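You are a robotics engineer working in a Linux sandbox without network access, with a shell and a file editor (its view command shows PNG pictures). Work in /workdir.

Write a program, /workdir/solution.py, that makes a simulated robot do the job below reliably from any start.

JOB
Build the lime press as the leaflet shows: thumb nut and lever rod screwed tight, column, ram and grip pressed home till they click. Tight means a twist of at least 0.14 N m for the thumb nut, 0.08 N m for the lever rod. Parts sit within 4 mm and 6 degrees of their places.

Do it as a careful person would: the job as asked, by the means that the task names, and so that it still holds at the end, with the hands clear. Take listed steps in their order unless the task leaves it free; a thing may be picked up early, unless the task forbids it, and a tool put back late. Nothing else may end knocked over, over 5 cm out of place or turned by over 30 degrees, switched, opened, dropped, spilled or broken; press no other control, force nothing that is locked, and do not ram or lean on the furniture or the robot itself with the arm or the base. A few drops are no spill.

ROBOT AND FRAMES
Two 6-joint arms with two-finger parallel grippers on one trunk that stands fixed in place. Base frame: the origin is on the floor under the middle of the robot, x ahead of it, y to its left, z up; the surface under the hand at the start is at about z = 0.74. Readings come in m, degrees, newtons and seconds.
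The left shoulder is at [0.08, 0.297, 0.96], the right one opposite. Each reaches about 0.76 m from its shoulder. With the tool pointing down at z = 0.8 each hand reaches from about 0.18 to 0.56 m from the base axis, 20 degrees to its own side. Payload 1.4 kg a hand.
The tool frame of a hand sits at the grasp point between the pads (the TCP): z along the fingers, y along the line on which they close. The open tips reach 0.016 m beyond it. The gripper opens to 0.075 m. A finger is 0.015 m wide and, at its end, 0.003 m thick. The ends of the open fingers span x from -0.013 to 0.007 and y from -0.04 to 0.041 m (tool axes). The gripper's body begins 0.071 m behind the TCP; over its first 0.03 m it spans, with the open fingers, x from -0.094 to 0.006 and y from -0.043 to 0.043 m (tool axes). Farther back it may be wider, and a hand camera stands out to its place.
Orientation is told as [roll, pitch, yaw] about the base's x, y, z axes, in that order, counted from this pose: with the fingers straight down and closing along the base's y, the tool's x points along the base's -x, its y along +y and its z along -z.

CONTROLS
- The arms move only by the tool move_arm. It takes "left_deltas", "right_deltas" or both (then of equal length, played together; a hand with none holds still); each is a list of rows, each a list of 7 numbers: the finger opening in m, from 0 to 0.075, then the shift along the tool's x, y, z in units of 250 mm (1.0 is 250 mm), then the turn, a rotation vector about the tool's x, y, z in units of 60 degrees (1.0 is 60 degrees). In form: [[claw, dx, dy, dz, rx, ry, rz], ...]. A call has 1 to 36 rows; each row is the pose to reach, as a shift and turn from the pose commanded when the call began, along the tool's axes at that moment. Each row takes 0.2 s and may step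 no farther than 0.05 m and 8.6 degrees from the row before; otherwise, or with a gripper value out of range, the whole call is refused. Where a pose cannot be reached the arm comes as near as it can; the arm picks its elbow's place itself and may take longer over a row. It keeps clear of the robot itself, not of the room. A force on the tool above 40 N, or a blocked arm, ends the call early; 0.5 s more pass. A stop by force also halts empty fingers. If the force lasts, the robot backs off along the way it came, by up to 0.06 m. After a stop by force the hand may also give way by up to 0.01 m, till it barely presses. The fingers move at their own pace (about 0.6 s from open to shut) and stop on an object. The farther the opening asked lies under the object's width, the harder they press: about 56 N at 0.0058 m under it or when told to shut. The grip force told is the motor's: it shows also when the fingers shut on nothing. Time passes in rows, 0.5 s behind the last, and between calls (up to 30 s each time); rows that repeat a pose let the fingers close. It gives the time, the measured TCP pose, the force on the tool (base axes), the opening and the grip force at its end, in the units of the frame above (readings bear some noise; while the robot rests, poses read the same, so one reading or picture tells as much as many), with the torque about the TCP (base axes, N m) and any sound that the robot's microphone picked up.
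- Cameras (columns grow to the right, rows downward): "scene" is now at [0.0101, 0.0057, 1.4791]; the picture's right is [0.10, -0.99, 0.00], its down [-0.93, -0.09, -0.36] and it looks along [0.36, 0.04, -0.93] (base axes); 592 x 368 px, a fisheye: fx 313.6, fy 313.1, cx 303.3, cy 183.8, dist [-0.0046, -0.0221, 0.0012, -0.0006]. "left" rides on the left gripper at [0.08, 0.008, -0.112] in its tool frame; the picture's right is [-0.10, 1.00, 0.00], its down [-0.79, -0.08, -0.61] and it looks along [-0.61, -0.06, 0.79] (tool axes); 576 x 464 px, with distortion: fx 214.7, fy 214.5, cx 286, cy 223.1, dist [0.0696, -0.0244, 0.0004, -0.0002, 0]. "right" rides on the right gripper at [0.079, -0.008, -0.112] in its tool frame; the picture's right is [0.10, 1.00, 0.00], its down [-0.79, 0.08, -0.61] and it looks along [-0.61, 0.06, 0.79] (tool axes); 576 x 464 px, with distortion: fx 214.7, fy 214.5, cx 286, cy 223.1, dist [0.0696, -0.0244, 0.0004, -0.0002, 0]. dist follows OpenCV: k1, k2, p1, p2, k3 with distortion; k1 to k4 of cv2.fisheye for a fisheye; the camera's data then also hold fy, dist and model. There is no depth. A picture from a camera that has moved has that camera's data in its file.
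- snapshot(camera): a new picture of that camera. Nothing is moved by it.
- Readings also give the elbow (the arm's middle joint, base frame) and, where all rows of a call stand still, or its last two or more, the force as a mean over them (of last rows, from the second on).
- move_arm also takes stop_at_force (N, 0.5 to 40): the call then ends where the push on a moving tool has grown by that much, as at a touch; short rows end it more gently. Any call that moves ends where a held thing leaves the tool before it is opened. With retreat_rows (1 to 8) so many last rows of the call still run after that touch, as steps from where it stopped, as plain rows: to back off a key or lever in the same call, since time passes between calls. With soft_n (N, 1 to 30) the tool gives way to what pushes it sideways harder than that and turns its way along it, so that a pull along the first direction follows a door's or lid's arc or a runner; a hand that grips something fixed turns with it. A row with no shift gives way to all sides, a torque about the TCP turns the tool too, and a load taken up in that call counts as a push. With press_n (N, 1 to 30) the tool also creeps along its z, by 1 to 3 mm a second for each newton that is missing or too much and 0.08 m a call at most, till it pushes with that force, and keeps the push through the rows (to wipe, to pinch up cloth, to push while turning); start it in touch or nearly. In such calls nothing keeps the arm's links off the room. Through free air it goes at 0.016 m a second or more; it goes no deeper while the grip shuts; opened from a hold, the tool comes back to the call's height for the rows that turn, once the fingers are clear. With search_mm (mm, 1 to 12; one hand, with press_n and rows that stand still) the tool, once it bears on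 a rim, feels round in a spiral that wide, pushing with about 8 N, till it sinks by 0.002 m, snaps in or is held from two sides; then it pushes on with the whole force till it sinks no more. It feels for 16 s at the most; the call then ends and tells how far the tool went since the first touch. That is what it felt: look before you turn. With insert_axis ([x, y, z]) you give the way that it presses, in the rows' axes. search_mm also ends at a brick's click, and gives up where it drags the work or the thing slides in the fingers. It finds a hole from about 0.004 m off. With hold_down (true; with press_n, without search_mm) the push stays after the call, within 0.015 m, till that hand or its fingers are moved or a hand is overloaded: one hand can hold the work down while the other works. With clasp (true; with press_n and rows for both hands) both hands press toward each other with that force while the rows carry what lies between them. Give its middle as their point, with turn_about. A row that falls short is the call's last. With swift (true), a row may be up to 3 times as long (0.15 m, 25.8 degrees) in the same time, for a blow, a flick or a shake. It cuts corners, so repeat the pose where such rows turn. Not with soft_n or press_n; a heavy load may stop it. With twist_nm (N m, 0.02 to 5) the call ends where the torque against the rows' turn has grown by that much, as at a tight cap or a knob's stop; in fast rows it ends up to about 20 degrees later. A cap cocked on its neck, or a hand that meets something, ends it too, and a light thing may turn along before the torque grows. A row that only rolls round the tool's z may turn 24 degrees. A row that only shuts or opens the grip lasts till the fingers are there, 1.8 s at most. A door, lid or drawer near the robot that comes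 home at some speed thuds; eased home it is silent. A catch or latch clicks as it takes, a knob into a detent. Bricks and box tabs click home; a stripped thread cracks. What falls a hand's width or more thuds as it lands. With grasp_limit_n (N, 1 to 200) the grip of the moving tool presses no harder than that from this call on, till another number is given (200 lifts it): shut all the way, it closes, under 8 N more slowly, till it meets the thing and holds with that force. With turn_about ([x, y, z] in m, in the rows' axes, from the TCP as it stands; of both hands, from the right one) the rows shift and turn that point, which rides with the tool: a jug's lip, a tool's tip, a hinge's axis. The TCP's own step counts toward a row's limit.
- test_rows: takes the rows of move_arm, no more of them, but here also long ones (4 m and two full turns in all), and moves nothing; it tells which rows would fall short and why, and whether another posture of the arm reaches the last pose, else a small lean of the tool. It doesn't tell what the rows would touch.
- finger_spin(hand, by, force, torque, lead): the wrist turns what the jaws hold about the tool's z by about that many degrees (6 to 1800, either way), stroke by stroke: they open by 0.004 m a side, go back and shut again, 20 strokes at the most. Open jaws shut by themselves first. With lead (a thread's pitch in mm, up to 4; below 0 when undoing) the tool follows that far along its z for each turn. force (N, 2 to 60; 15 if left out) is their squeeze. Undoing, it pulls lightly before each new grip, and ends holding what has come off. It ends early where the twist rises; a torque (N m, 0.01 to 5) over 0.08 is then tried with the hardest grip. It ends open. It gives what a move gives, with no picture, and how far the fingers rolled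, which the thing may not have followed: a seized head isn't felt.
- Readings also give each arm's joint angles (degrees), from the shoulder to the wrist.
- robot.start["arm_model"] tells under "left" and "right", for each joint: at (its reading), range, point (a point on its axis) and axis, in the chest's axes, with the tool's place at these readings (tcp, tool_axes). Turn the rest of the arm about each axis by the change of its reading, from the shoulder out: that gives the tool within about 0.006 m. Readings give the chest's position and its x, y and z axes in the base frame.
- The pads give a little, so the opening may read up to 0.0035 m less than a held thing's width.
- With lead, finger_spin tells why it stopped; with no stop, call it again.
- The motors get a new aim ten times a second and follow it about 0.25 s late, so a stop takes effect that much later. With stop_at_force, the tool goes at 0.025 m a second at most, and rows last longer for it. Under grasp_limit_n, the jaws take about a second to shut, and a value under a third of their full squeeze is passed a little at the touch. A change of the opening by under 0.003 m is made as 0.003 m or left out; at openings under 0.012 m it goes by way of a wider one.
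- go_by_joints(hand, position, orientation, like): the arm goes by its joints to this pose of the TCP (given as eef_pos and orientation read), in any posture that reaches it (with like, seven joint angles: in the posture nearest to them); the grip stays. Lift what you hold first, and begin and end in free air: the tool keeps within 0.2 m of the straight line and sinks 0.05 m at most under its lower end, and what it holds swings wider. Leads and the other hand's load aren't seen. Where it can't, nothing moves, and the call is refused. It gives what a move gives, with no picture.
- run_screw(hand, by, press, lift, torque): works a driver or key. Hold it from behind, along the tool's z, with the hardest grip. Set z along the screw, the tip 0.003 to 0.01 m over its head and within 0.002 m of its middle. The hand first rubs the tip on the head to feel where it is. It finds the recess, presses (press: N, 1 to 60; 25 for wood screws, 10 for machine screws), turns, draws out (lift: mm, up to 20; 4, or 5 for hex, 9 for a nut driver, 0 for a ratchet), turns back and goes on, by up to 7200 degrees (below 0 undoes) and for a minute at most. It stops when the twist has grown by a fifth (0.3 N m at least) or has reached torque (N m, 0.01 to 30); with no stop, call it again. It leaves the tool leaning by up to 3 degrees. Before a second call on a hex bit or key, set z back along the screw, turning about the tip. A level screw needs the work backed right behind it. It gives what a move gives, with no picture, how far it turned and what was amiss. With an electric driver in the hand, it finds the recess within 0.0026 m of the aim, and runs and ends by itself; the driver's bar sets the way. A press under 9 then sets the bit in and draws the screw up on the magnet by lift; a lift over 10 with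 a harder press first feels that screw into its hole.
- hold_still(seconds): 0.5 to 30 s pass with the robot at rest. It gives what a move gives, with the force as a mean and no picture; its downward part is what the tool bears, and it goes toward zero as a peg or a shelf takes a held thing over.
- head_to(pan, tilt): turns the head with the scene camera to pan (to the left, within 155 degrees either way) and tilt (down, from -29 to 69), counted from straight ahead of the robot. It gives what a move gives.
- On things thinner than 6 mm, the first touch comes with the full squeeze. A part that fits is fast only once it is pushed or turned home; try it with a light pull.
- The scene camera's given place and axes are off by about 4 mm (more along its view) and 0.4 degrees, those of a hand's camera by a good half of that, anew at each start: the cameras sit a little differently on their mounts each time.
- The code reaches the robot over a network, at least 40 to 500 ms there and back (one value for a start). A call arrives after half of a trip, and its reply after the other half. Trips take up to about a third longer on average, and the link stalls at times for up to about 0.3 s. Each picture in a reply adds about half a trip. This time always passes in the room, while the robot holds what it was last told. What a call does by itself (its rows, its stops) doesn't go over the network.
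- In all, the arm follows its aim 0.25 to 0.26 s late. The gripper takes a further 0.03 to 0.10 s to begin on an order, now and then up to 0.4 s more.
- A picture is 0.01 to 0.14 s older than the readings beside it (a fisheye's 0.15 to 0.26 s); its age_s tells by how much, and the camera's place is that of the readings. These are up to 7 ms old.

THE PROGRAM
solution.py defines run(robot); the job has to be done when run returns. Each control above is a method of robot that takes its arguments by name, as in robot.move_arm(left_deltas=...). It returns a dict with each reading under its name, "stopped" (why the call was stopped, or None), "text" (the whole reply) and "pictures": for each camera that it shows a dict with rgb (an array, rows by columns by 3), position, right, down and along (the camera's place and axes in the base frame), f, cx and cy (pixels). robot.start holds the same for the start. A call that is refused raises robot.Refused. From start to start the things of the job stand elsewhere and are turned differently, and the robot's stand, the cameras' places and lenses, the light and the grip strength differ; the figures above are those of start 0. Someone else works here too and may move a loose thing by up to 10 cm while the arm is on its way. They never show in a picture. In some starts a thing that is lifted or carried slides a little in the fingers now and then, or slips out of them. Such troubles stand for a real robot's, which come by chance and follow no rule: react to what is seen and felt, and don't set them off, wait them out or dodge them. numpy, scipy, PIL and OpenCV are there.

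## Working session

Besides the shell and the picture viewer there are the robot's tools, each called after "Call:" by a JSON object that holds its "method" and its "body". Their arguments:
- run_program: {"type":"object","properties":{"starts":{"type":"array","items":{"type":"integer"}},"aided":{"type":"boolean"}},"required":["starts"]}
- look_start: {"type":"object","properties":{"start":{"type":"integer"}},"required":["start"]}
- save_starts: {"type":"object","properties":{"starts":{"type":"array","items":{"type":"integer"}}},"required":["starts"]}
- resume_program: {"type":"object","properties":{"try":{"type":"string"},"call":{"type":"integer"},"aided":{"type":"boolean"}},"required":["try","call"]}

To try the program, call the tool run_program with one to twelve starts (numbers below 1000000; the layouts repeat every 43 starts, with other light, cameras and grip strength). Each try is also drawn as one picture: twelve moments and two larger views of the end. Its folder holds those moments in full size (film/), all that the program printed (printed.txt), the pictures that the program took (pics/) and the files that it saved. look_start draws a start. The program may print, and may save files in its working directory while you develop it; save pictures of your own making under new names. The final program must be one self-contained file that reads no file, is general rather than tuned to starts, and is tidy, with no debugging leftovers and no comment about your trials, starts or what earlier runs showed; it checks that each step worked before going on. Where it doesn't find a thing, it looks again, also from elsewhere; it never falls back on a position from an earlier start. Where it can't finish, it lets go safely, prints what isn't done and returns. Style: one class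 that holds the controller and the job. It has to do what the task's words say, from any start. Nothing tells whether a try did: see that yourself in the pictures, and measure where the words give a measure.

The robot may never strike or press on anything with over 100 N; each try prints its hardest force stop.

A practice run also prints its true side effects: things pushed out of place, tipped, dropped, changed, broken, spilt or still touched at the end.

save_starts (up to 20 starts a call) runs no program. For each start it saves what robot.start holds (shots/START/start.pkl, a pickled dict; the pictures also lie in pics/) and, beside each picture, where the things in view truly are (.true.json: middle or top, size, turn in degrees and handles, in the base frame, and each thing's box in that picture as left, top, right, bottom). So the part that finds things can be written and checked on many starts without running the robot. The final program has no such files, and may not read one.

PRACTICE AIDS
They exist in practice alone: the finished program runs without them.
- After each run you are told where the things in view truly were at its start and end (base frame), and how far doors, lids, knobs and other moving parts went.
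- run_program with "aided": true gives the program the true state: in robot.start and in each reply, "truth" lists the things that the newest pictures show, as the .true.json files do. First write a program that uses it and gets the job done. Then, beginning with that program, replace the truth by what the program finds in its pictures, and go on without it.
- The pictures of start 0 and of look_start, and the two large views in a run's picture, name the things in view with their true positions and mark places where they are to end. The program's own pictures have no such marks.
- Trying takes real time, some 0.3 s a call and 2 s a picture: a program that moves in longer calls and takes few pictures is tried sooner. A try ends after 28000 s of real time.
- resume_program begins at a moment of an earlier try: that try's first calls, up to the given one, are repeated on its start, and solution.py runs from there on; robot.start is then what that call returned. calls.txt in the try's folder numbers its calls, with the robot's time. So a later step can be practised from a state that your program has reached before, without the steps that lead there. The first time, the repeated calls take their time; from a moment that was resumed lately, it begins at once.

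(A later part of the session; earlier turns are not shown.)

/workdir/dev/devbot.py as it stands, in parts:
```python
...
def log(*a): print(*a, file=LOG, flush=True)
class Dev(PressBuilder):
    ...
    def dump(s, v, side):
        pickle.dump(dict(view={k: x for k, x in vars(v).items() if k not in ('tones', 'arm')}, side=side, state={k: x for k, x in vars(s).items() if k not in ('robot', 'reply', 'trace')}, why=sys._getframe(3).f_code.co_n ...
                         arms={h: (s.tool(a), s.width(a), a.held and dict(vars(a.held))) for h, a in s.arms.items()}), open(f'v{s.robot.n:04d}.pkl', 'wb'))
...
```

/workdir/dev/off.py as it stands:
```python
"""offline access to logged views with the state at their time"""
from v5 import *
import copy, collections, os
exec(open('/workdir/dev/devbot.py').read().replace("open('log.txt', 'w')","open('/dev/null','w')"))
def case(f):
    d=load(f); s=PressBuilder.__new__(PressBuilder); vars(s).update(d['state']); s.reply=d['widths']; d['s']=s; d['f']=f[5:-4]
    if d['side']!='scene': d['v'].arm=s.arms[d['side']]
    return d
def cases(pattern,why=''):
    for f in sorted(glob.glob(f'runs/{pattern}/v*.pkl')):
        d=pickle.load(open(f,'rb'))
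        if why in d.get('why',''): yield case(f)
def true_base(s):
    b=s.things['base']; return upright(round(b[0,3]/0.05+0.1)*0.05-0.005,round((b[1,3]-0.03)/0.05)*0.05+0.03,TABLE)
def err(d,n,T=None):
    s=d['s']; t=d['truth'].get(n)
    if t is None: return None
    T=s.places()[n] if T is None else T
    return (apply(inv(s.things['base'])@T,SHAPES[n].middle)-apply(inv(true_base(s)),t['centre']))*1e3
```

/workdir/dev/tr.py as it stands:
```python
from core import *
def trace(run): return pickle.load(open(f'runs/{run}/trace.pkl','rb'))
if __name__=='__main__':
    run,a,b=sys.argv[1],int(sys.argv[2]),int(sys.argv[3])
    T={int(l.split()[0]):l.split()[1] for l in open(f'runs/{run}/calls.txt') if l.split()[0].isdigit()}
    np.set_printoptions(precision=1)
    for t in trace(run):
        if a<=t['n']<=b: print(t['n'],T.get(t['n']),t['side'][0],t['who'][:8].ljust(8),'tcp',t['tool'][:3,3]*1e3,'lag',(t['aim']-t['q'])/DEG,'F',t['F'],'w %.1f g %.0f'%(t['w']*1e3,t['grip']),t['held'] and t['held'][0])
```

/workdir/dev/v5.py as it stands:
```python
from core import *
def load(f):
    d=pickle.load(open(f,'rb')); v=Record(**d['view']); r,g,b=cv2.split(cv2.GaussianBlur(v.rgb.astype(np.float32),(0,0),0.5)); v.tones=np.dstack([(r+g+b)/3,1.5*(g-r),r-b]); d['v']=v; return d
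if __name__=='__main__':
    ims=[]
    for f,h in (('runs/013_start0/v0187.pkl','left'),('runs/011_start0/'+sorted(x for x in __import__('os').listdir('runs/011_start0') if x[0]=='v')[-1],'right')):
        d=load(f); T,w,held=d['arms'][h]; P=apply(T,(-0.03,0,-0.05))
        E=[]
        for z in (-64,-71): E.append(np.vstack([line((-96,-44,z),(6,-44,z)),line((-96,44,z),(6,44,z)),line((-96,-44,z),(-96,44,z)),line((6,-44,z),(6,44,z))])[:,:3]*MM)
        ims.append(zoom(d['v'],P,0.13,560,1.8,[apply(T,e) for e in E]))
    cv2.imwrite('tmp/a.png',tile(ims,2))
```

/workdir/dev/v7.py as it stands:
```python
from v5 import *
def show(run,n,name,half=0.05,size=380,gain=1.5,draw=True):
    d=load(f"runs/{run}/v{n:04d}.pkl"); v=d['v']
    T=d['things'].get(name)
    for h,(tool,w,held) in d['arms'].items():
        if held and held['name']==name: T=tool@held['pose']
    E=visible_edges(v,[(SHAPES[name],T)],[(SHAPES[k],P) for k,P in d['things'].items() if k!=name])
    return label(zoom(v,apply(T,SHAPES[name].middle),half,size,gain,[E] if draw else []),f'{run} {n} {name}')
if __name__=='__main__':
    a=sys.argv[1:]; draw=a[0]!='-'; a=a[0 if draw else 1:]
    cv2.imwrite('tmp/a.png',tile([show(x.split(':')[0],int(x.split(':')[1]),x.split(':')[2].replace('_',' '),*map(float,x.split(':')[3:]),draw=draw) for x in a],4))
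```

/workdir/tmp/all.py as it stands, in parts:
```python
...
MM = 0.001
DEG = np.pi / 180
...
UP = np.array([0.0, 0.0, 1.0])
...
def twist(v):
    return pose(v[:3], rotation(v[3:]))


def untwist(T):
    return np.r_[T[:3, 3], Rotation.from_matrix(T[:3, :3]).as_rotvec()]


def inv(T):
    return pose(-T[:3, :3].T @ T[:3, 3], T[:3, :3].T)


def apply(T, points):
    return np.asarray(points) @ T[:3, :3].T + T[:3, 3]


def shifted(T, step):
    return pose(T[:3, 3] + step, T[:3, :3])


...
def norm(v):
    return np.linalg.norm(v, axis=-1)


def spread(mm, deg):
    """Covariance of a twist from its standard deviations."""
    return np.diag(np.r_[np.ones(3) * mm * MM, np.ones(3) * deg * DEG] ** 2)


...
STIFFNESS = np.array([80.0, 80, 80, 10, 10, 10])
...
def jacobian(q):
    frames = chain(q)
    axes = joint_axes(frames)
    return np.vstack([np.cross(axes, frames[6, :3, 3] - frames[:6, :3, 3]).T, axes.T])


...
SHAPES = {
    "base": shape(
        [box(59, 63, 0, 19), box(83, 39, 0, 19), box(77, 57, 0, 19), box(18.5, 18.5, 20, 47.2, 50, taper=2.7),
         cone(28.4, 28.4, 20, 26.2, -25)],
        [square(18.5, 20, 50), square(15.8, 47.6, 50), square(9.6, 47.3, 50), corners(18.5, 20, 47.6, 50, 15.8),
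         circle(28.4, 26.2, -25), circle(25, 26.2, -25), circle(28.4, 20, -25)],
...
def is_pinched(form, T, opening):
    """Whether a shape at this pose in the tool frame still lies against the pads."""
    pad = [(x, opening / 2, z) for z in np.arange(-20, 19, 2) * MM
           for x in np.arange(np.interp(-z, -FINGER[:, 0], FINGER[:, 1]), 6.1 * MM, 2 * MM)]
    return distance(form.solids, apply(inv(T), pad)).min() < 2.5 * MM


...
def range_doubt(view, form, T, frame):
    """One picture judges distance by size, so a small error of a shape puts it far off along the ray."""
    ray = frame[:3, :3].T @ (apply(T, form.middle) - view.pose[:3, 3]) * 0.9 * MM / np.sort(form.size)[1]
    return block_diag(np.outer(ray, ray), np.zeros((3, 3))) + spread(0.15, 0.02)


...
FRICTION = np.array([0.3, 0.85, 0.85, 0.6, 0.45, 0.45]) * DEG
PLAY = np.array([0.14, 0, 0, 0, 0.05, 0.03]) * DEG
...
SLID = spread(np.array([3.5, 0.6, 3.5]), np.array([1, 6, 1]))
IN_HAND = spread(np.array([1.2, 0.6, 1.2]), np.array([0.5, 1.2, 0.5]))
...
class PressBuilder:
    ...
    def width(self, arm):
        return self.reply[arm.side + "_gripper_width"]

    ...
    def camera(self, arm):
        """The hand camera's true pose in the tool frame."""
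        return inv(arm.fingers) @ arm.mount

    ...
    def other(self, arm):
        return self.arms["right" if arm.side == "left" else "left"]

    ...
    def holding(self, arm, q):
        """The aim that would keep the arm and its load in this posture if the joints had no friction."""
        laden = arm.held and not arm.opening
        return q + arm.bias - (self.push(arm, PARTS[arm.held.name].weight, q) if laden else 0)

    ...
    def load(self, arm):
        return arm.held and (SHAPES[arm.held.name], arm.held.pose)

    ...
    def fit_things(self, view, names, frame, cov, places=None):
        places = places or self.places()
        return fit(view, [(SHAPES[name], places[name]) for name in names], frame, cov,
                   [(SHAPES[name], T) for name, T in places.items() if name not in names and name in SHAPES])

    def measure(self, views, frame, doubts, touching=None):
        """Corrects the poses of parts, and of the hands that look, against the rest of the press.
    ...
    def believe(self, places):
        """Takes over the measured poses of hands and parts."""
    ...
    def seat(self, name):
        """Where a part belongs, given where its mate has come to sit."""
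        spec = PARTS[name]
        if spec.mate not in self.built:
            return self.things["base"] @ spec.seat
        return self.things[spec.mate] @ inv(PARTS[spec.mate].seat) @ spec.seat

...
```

View /workdir/tmp/a.png

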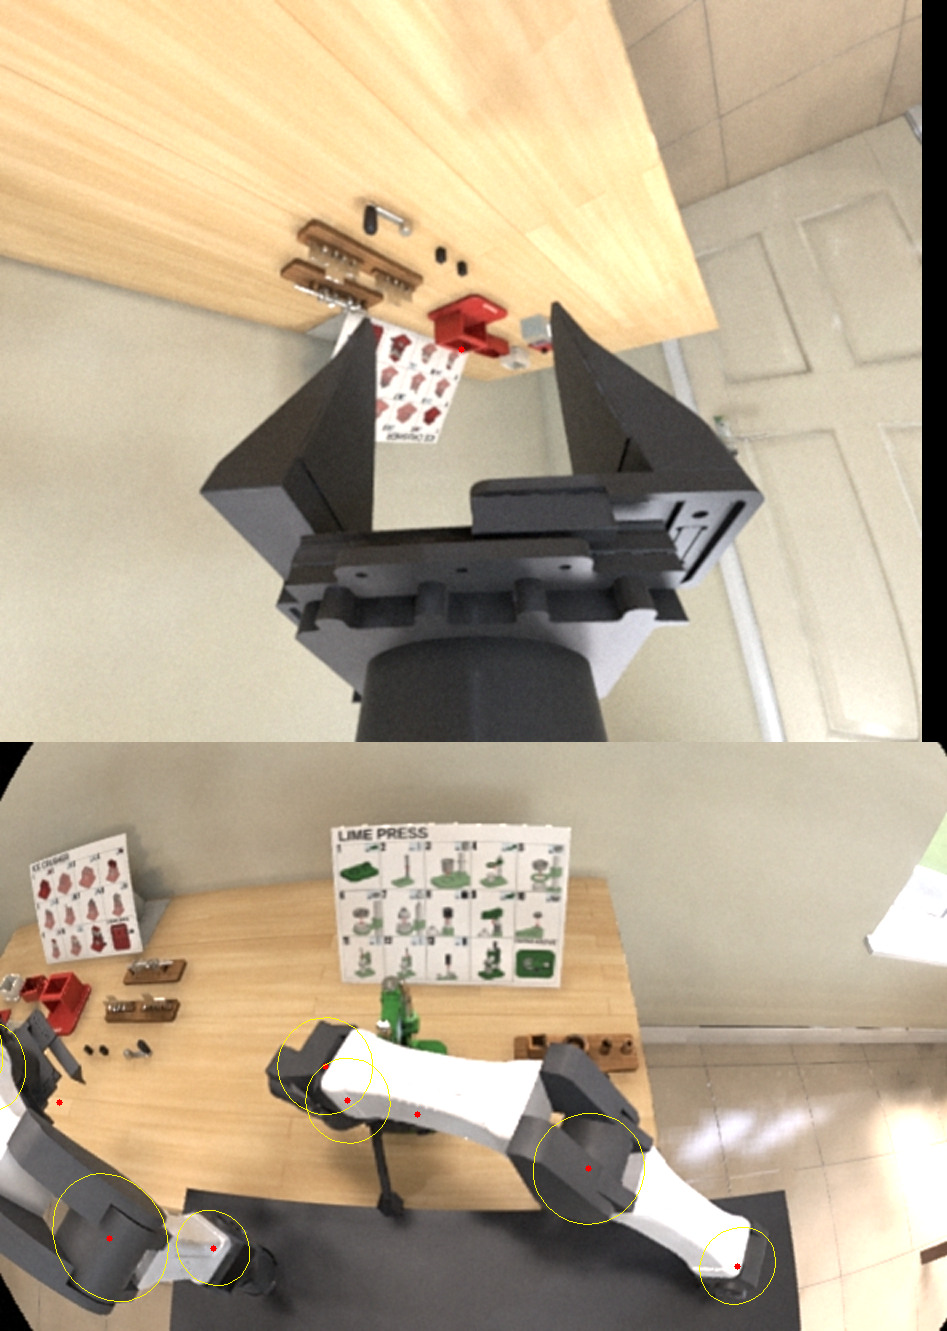

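```bash
cd /workdir && export OMP_NUM_THREADS=1 OPENBLAS_NUM_THREADS=1; cp -r src bak/src_027; cat > dev/h2.py <<'E'
"""two-view slide statistics: nominal worth against slid hypotheses"""
from off import *
def pairs(pattern):
    last=None
    for d in cases(pattern):
        if d['side']=='scene': continue
        s=d['s']; arm=s.arms[d['side']]
        if arm.held and 'raise_load' in d['why']: yield d,arm,[d['v']]
        if 'sight_load' in d['why']:
            if arm.held: last=d
            elif last and s.other(arm).held:
                a=s.other(arm); last['v'].arm=a; yield d,a,[last['v'],d['v']]; last=None
def judge(s,arm,views,start,cov):
    held,tool,places=arm.held,s.tool(arm),s.places(); form=SHAPES[held.name]; T=start; out=[]
    for view in views:
        blur=range_doubt(view,form,tool@T,tool)+(0 if view.arm is arm else spread(1.2,0.4))
        seen=s.fit_things(view,[held.name],tool,cov+blur,{**places,held.name:tool@T})
        gain=cov@np.linalg.inv(cov+blur); T=twist(gain@seen.step)@T
        cov=cov-gain@(cov+blur-np.linalg.inv(seen.info+np.linalg.inv(cov+blur)))@gain.T
        out.append((seen.share,seen.across,seen.count))
    return T,out
if __name__=='__main__':
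  rng=np.random.default_rng(0); R=[]; cnt=collections.Counter()
  for d,arm,views in pairs(sys.argv[1]):
    s=d['s']; n=arm.held.name; key=(d['f'].split('/')[0],n,len(views)); cnt[key]+=1
    e=err(d,n)
    if cnt[key]>2 or e is None or norm(e)>8 or 7<d['truth'][n]['tilt']<80: continue
    if len(views)>1:
        r=s.measure(views,s.seat(n),{}); s.believe(r.places)
    for v in views: v.pose=s.tool(v.arm)@s.camera(v.arm)
    P=arm.held.pose; g=s.tool(arm)[:3,:3].T@-UP*(1,0,1); form=SHAPES[n]
    for k in (0,rng.uniform(0.004,0.012),rng.uniform(0.012,0.03)):
        B=twist([0,0,0,0,rng.normal(0,3*DEG)*(k>0),0])@shifted(P,-k*g)
        H=[judge(s,arm,views,B,IN_HAND)]
        for depth in np.arange(0,0.045,0.008):
            if not is_pinched(form,shifted(P,(depth-4*MM)*g),s.width(arm)): break
            H.append(judge(s,arm,views,shifted(B,depth*g),SLID))
        if k and not is_pinched(form,shifted(P,k*g),s.width(arm)): continue
        R.append(dict(f=d['f'],n=n,k=k,views=len(views),H=[(norm(apply(T,form.middle)-apply(P,form.middle))*1e3,norm(untwist(T@inv(P))[3:])/DEG,is_pinched(form,shifted(T,k*g),s.width(arm)),o,norm(apply(T,form.middle)-apply(B,form.middle))*1e3) for T,o in H]))
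  pickle.dump(R,open(sys.argv[2],'wb')); print(len(R))
E
(time python3 dev/h2.py '026_start*' tmp/h2a.pkl) 2>&1 | tail -4 & python3 dev/h2.py '027_start*' tmp/h2b.pkl; wait
```

```text
325

real	1m59.827s
user	1m57.651s
sys	0m1.095s
```

```bash
cd /workdir && export OMP_NUM_THREADS=1 OPENBLAS_NUM_THREADS=1; ls -la tmp/h2?.pkl; cat > dev/h3.py <<'E'
import pickle,numpy as np,collections,sys
R=sum((pickle.load(open(f,'rb')) for f in('tmp/h2a.pkl','tmp/h2b.pkl')),[])
def worth(o,o0): return np.mean([(a+b)/2*min(1,1.3*c/max(c0,1)) for (a,b,c),(_,_,c0) in zip(o,o0)])
def decide(r,margin,floor):
    H=r['H']; o0=H[0][3]; best=(worth(o0,o0)+margin,0)
    for k,h in enumerate(H[1:],1):
        w=worth(h[3],o0)
        if w>max(best[0],floor) and h[2]: best=(w,k)
    return H[best[1]],best[1]
for V in(1,2):
  for margin in(0.04,0.065,0.1,0.14):
    st=collections.defaultdict(lambda:[0,0,0,0,0,0])
    for r in R:
        if r['views']!=V: continue
        h,k=decide(r,margin,0.33); c=0 if r['k']==0 else 2 if r['k']<0.012 else 4
        st[r['n']][c]+=1; st[r['n']][c+1]+=(h[0]>4.5 or h[1]>9)
    print(V,margin,' '.join('%s %d/%d,%d/%d,%d/%d'%(n[:3],*[x[i] for i in(1,0,3,2,5,4)]) for n,x in st.items()))
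for V in(1,2):
  print('nominal worth',V,{n[:3]:np.percentile([worth(r['H'][0][3],r['H'][0][3]) for r in R if r['views']==V and r['n']==n and r['k']==0],[0,50]).round(2).tolist() for n in st})
  print('wrong worth',V,{n[:3]:np.percentile([worth(r['H'][0][3],r['H'][0][3]) for r in R if r['views']==V and r['n']==n and r['k']>0.006]or[0],[50,90]).round(2).tolist() for n in st})
E
python3 dev/h3.py
```

```text
-rw-r--r-- 1 agent agent 245627 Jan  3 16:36 tmp/h2a.pkl
-rw-r--r-- 1 agent agent 224418 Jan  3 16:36 tmp/h2b.pkl
1 0.04 col 0/12,1/12,2/12 cup 0/12,3/12,4/12 rin 0/16,0/13,0/3 fun 0/11,0/11,0/1 str 0/12,0/12,0/0 dom 0/10,2/10,0/2 sle 0/11,5/11,8/10 gea 0/11,1/11,1/10 nut 0/7,0/7,0/2 ram 0/5,1/5,1/2 rod 0/5,2/5,1/2 gri 2/8,7/8,2/3
1 0.065 col 0/12,1/12,2/12 cup 0/12,3/12,4/12 rin 0/16,0/13,0/3 fun 0/11,0/11,0/1 str 0/12,0/12,0/0 dom 0/10,2/10,0/2 sle 0/11,5/11,8/10 gea 0/11,2/11,1/10 nut 0/7,0/7,0/2 ram 0/5,1/5,1/2 rod 0/5,2/5,1/2 gri 1/8,7/8,2/3
1 0.1 col 0/12,3/12,2/12 cup 0/12,3/12,4/12 rin 0/16,0/13,0/3 fun 0/11,0/11,0/1 str 0/12,0/12,0/0 dom 0/10,2/10,0/2 sle 0/11,4/11,8/10 gea 0/11,2/11,1/10 nut 0/7,0/7,0/2 ram 0/5,1/5,1/2 rod 0/5,2/5,1/2 gri 0/8,7/8,3/3
1 0.14 col 0/12,5/12,3/12 cup 0/12,3/12,4/12 rin 0/16,0/13,0/3 fun 0/11,0/11,0/1 str 0/12,4/12,0/0 dom 0/10,2/10,0/2 sle 0/11,4/11,8/10 gea 0/11,2/11,1/10 nut 0/7,0/7,0/2 ram 0/5,1/5,1/2 rod 0/5,2/5,2/2 gri 0/8,7/8,3/3
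2 0.04 col 0/12,0/12,0/12 cup 0/22,2/22,2/22 rin 0/12,1/10,1/2 fun 0/24,0/22,0/1 str 0/22,0/22,0/1 dom 0/18,4/18,0/1 sle 0/10,1/10,0/7 gea 0/7,0/7,0/7 nut 0/14,1/14,0/3 ram 0/7,2/7,1/2 rod 0/6,3/6,1/5 gri 1/5,1/5,1/5
2 0.065 col 0/12,1/12,0/12 cup 0/22,2/22,2/22 rin 0/12,1/10,1/2 fun 0/24,0/22,0/1 str 0/22,2/22,0/1 dom 0/18,5/18,0/1 sle 0/10,1/10,0/7 gea 0/7,0/7,0/7 nut 0/14,1/14,0/3 ram 0/7,2/7,1/2 rod 0/6,4/6,1/5 gri 1/5,1/5,1/5
2 0.1 col 0/12,5/12,0/12 cup 0/22,2/22,2/22 rin 0/12,1/10,1/2 fun 0/24,0/22,0/1 str 0/22,6/22,0/1 dom 0/18,5/18,0/1 sle 0/10,1/10,0/7 gea 0/7,0/7,0/7 nut 0/14,1/14,0/3 ram 0/7,3/7,1/2 rod 0/6,4/6,1/5 gri 1/5,1/5,1/5
2 0.14 col 0/12,6/12,3/12 cup 0/22,3/22,2/22 rin 0/12,1/10,1/2 fun 0/24,0/22,0/1 str 0/22,9/22,0/1 dom 0/18,6/18,0/1 sle 0/10,1/10,0/7 gea 0/7,0/7,0/7 nut 0/14,1/14,0/3 ram 0/7,3/7,1/2 rod 0/6,5/6,1/5 gri 1/5,2/5,1/5
nominal worth 1 {'col': [0.43, 0.54], 'cup': [0.47, 0.64], 'rin': [0.4, 0.5], 'fun': [0.46, 0.53], 'str': [0.4, 0.51], 'dom': [0.3, 0.51], 'sle': [0.56, 0.58], 'gea': [0.52, 0.6], 'nut': [0.5, 0.6], 'ram': [0.5, 0.59], 'rod': [0.44, 0.47], 'gri': [0.45, 0.53]}
wrong worth 1 {'col': [0.34, 0.41], 'cup': [0.29, 0.7], 'rin': [0.42, 0.58], 'fun': [0.33, 0.53], 'str': [0.32, 0.37], 'dom': [0.29, 0.53], 'sle': [0.3, 0.53], 'gea': [0.33, 0.53], 'nut': [0.29, 0.38], 'ram': [0.31, 0.51], 'rod': [0.43, 0.46], 'gri': [0.53, 0.57]}
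nominal worth 2 {'col': [0.47, 0.53], 'cup': [0.55, 0.63], 'rin': [0.47, 0.51], 'fun': [0.45, 0.53], 'str': [0.41, 0.5], 'dom': [0.44, 0.53], 'sle': [0.62, 0.69], 'gea': [0.48, 0.51], 'nut': [0.38, 0.55], 'ram': [0.46, 0.57], 'rod': [0.4, 0.46], 'gri': [0.54, 0.69]}
wrong worth 2 {'col': [0.36, 0.42], 'cup': [0.31, 0.55], 'rin': [0.29, 0.41], 'fun': [0.27, 0.46], 'str': [0.34, 0.44], 'dom': [0.31, 0.54], 'sle': [0.36, 0.53], 'gea': [0.31, 0.35], 'nut': [0.15, 0.18], 'ram': [0.48, 0.55], 'rod': [0.35, 0.46], 'gri': [0.32, 0.52]}
```

```bash
cd /workdir && export OMP_NUM_THREADS=1 OPENBLAS_NUM_THREADS=1; cat > dev/t3.py <<'E'
from off import *
from tr import trace
S=collections.defaultdict(list); s=PressBuilder.__new__(PressBuilder)
for run in sorted(x[5:] for x in glob.glob('runs/02[67]_start*')):
    for t in trace(run):
        arm=Record(bias=t['bias'],held=t['held'] and Record(name=t['held'][0],pose=t['held'][1]),opening=0.0 if t['grip']>10 else 0.07)
        lag=t['aim']-s.holding(arm,t['q']); slack=t['friction']+PLAY
        tq=(lag-np.clip(lag,-slack,slack))*STIFFNESS; w=1/np.sqrt(STIFFNESS)/np.sqrt(FRICTION*STIFFNESS)**0
        F=np.linalg.lstsq(jacobian(t['q'])[:3].T*w[:,None],tq*w,rcond=None)[0]
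        S[t['who'],bool(t['held'])].append((norm(F),-F[2],run,t['n']))
for k,v in sorted(S.items()):
    a=np.array([x[0] for x in v]); print(k,len(v),np.percentile(a,[50,90,99]).round(1),[(round(x[0]),x[2][:3]+x[2][9:],x[3]) for x in sorted(v)[::-1][:5]])
E
python3 dev/t3.py
```

```text
('click', True) 24 [0.8 2.2 4.4] [(5, '0260', 760), (3, '0279', 781), (2, '02714', 617), (2, '0279', 69), (2, '02712', 71)]
('grasp', False) 473 [ 0.2  1.  20. ] [(29, '02713', 357), (28, '02713', 356), (26, '02713', 355), (25, '02713', 354), (22, '02713', 353)]
('press', True) 125 [ 6.7 18.3 21. ] [(27, '02712', 76), (22, '02712', 75), (19, '0279', 784), (19, '02712', 556), (19, '02713', 78)]
('probe', True) 601 [ 0.2  1.3 14. ] [(19, '02717', 317), (18, '02717', 316), (18, '02717', 318), (17, '02717', 319), (16, '02717', 315)]
('recover', True) 10 [0.2 1.2 1.2] [(1, '02712', 783), (1, '02712', 782), (1, '02712', 781), (1, '0263', 582), (0, '0265', 129)]
('regrip', True) 658 [0.3 1.  1.5] [(2, '02714', 731), (2, '02714', 682), (2, '0263', 526), (2, '0263', 588), (2, '0260', 531)]
('release', True) 123 [0.2 0.9 2.5] [(3, '0279', 731), (2, '0263', 386), (2, '02713', 320), (2, '0260', 287), (2, '02713', 398)]
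('slide', False) 409 [0.5 1.4 2.3] [(6, '02713', 348), (4, '02713', 360), (3, '0279', 311), (3, '02712', 288), (2, '02713', 310)]
('slide', True) 579 [0.7 2.2 7.5] [(14, '02717', 283), (14, '02712', 752), (10, '02717', 282), (9, '02713', 396), (8, '0260', 758)]
('stir', True) 64 [0.9 1.6 2.5] [(3, '02714', 608), (2, '02714', 603), (2, '02717', 284), (2, '02714', 613), (2, '0260', 755)]
('swing', True) 673 [0.3 1.4 2.4] [(3, '0279', 612), (3, '0279', 597), (2, '0279', 725), (2, '0279', 729), (2, '0279', 727)]
('travel', False) 629 [0.3 1.  2.7] [(7, '02713', 411), (5, '02713', 224), (5, '02713', 417), (5, '02713', 267), (4, '02713', 414)]
('travel', True) 126 [0.4 1.2 3.3] [(5, '02712', 751), (4, '02713', 202), (2, '02717', 305), (2, '02714', 54), (2, '0268', 141)]
```

```bash
cd /workdir && python3 - <<'E'
import glob,re,collections
S=collections.defaultdict(list)
for f in sorted(glob.glob('runs/02[467]_start*/log.txt')):
    for l in open(f):
        m=re.match(r'\s+part (\d+) (.*?) error (.*?) -> (.*?\]|None)(old)? (.*)',l)
        if m:
            sh=[float(x) for x in re.findall(r'~([\d.]+)',m[6])]
            e=[float(x) for x in m[4].strip('[]').split()] if m[4]!='None' else [99]
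            if sh: S[m[2]].append((max(sh),max(map(abs,e)),f[5:-8],m[1]))
for n,v in S.items():
    good=sorted(x[0] for x in v if x[1]<5); print(n,len(good),good[:5],'BAD',[(x[0],x[1],x[2],x[3]) for x in v if x[1]>=5][:7])
E
grep -A6 -E "missed the (dome|strainer)" runs/026_start5/log.txt runs/027_start14/log.txt | cut -c1-200 | head -24; cat runs/02[67]_start*/log.txt | grep -E "^   (probe|lowered)|^---" | awk '/^---/{n=$2} /probe/{c[n]++} /lowered/{l[n]++} END{for(k in c) print k,c[k],l[k]}'
```

```text
column 18 [0.38, 0.41, 0.41, 0.41, 0.43] BAD [(0.31, 9.3, '024_start8', '48'), (0.0, 99, '024_start8', '52')]
cup 22 [0.31, 0.4, 0.4, 0.42, 0.48] BAD [(0.38, 148.1, '027_start16', '82')]
ring arm 27 [0.47, 0.48, 0.48, 0.49, 0.51] BAD []
funnel 17 [0.33, 0.35, 0.38, 0.38, 0.39] BAD [(0.35, 9.2, '027_start14', '149'), (0.35, 7.1, '027_start14', '151'), (0.35, 133.0, '027_start16', '182'), (0.2, 99, '027_start16', '185')]
strainer 19 [0.33, 0.33, 0.34, 0.36, 0.37] BAD [(0.52, 13.0, '024_start0', '203'), (0.55, 14.2, '024_start0', '236'), (0.37, 14.1, '024_start0', '245'), (0.49, 14.1, '024_start0', '255'), (0.36, 14.1, '024_start0', '264'), (0.6, 18.9, '024_start2', '239'), (0.46, 18.9, '024_start2', '255')]
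dome 11 [0.33, 0.36, 0.39, 0.4, 0.42] BAD [(0.29, 311.6, '026_start5', '271')]
sleeve 12 [0.4, 0.41, 0.45, 0.47, 0.48] BAD []
gear head 15 [0.49, 0.49, 0.5, 0.5, 0.51] BAD [(0.28, 99, '027_start13', '410'), (0.3, 99, '027_start17', '334')]
nut 7 [0.4, 0.44, 0.45, 0.48, 0.5] BAD []
ram 5 [0.48, 0.49, 0.52, 0.53, 0.54] BAD [(0.46, 7.7, '027_start14', '578')]
rod 5 [0.39, 0.46, 0.47, 0.47, 0.55] BAD [(0.41, 6.2, '026_start1', '442')]
grip 8 [0.64, 0.72, 0.73, 0.82, 0.82] BAD []
runs/026_start5/log.txt:!!! trouble 269 the fingers missed the dome
runs/026_start5/log.txt-== state trouble 269 t 573.7
runs/026_start5/log.txt---- dome  right (0, 25, 0) score 5.6 stop None cpu 0.2 t 573.7
runs/026_start5/log.txt-   part 271 dome error [53.6 83.0 -0.0] -> [311.6 232.3 -0.0] dome~0.08 dome~0.29
runs/026_start5/log.txt-!!! trouble 271 neither hand can bring the dome to its place
runs/026_start5/log.txt-== state trouble 271 t 580.8
runs/026_start5/log.txt-!!! trouble 271 neither hand can bring the dome to its place
--
runs/027_start14/log.txt:!!! trouble 190 the fingers missed the strainer
runs/027_start14/log.txt-== state trouble 190 t 427.4
runs/027_start14/log.txt---- strainer  left (0, 25, 0) score 5.0 stop None cpu 0.3 t 427.4
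runs/027_start14/log.txt-   part 193 strainer error [-26.9 -92.8 0.4] -> [-2.4 2.6 0.5] strainer~0.17 strainer~0.45 strainer~0.27
runs/027_start14/log.txt---- strainer  left (0, 25, 0) score 5.0 stop None cpu 0.2 t 439.9
runs/027_start14/log.txt-   part 195 strainer error [-2.4 2.6 0.5] -> [-0.3 2.3 0.5] strainer~0.34 strainer~0.34
runs/027_start14/log.txt-   load 207  est [1.2 -1.4 16.8 -1.3 1.1 0.1] true [1.0 -1.0 17.2] yaw -14 tilt 1 P53/304 st51/141 fu45/102 P53/339 st48/138 fu62/147
column 12 12
rod 6 6
funnel 12 12
nut 7 8
strainer 12 12
gear 9 9
ring 12 12
ram 6 6
cup 12 12
dome 10 10
grip 6 6
sleeve 9 9
```

```bash
cd /workdir && export OMP_NUM_THREADS=1 OPENBLAS_NUM_THREADS=1; grep -A8 -E "^--- cup" runs/027_start16/log.txt | cut -c1-200 | head -12; grep -B1 -A3 -E "part (149|151) " runs/027_start14/log.txt | cut -c1-160;  python3 dev/v7.py 027_start16:82:cup:0.09 027_start14:149:funnel:0.08 027_start14:195:strainer 027_start14:578:ram:0.09
```

```text
--- cup  left (0, -30, 0) score 3.7 stop None cpu 0.4 t 203.4
   part 82 cup error [-0.9 0.2 -0.0] -> [24.0 148.1 -0.0] cup~0.37 cup~0.37 cup~0.38 cup~0.28
--- cup  left (0, 35, 0) score 5.0 stop None cpu 0.4 t 224.4
   part 85 cup error [24.0 148.1 -0.0] -> [-0.9 -3.8 -0.0] cup~0.19 cup~0.40
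--- cup  left (0, -30, 0) score 3.7 stop None cpu 0.4 t 236.4
   part 88 cup error [-0.9 -3.8 -0.0] -> [-3.4 2.7 0.0] cup~0.35 cup~0.40 cup~0.37 cup~0.26
   load 101  est [-0.4 -1.6 16.7 0.2 -0.6 0.1] true [0.0 -2.0 16.0] yaw 251 tilt 0 P60/441 cu75/49 P50/304 cu63/81
   probe 112 [-1.2 1.1 2.8 0.3 0.1 -0.4] F [0.7, -0.8, 0.9] w 0.0507
   load 114 touch est [-0.8 0.7 2.0 0.6 0.0 -0.4] true [0.0 0.0 2.0] yaw 251 tilt 0 P59/429 cu70/49 P51/255 cu62/42
== state cupin 114 t 292.1
   lowered 115 [-0.9 0.6 -0.4 0.2 -0.1 0.2] F [-0.7, 0.3, 3.0] w 0.0507 [-1.0 0.0 0.0] yaw 251 tilt 1
   seated cup True [-1.0 0.0 -0.4 -0.0 -0.0 0.2] true [-1.0 0.0 0.0] yaw 251 tilt 0 P57/257 cu80/80 P52/256 cu58/126
--- funnel  left (0, 35, 0) score 4.0 stop None cpu 0.2 t 339.9
   part 149 funnel error [1.4 0.2 0.0] -> [9.2 -6.2 0.6] holder~0.35 holder~0.25 fu36/174
--- funnel  left (0, 45, 0) score 4.0 stop None cpu 0.2 t 354.2
   part 151 funnel error [9.2 -6.2 0.6] -> [7.1 -5.4 0.8] holder~0.35 holder~0.28 holder~0.23 fu41/177
   HOLD 164 funnel slid [0.0 0.0 0.0 0.0 0.0 0.0] error [6.4 -6.5 0.8] 2 fu56/172 fu58/172 fu58/172 fu31/191
   load 170  est [0.5 -0.9 39.5 1.4 -1.8 0.2] true [0.0 -2.0 40.0] yaw 105 tilt 3 P56/372 fu61/179 ri49/308 P62/357 fu53/151 ri55/382
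   probe 173 [0.6 1.3 6.0 0.2 -0.2 0.4] F [-1.1, -0.2, 1.1] w 0.0558
```

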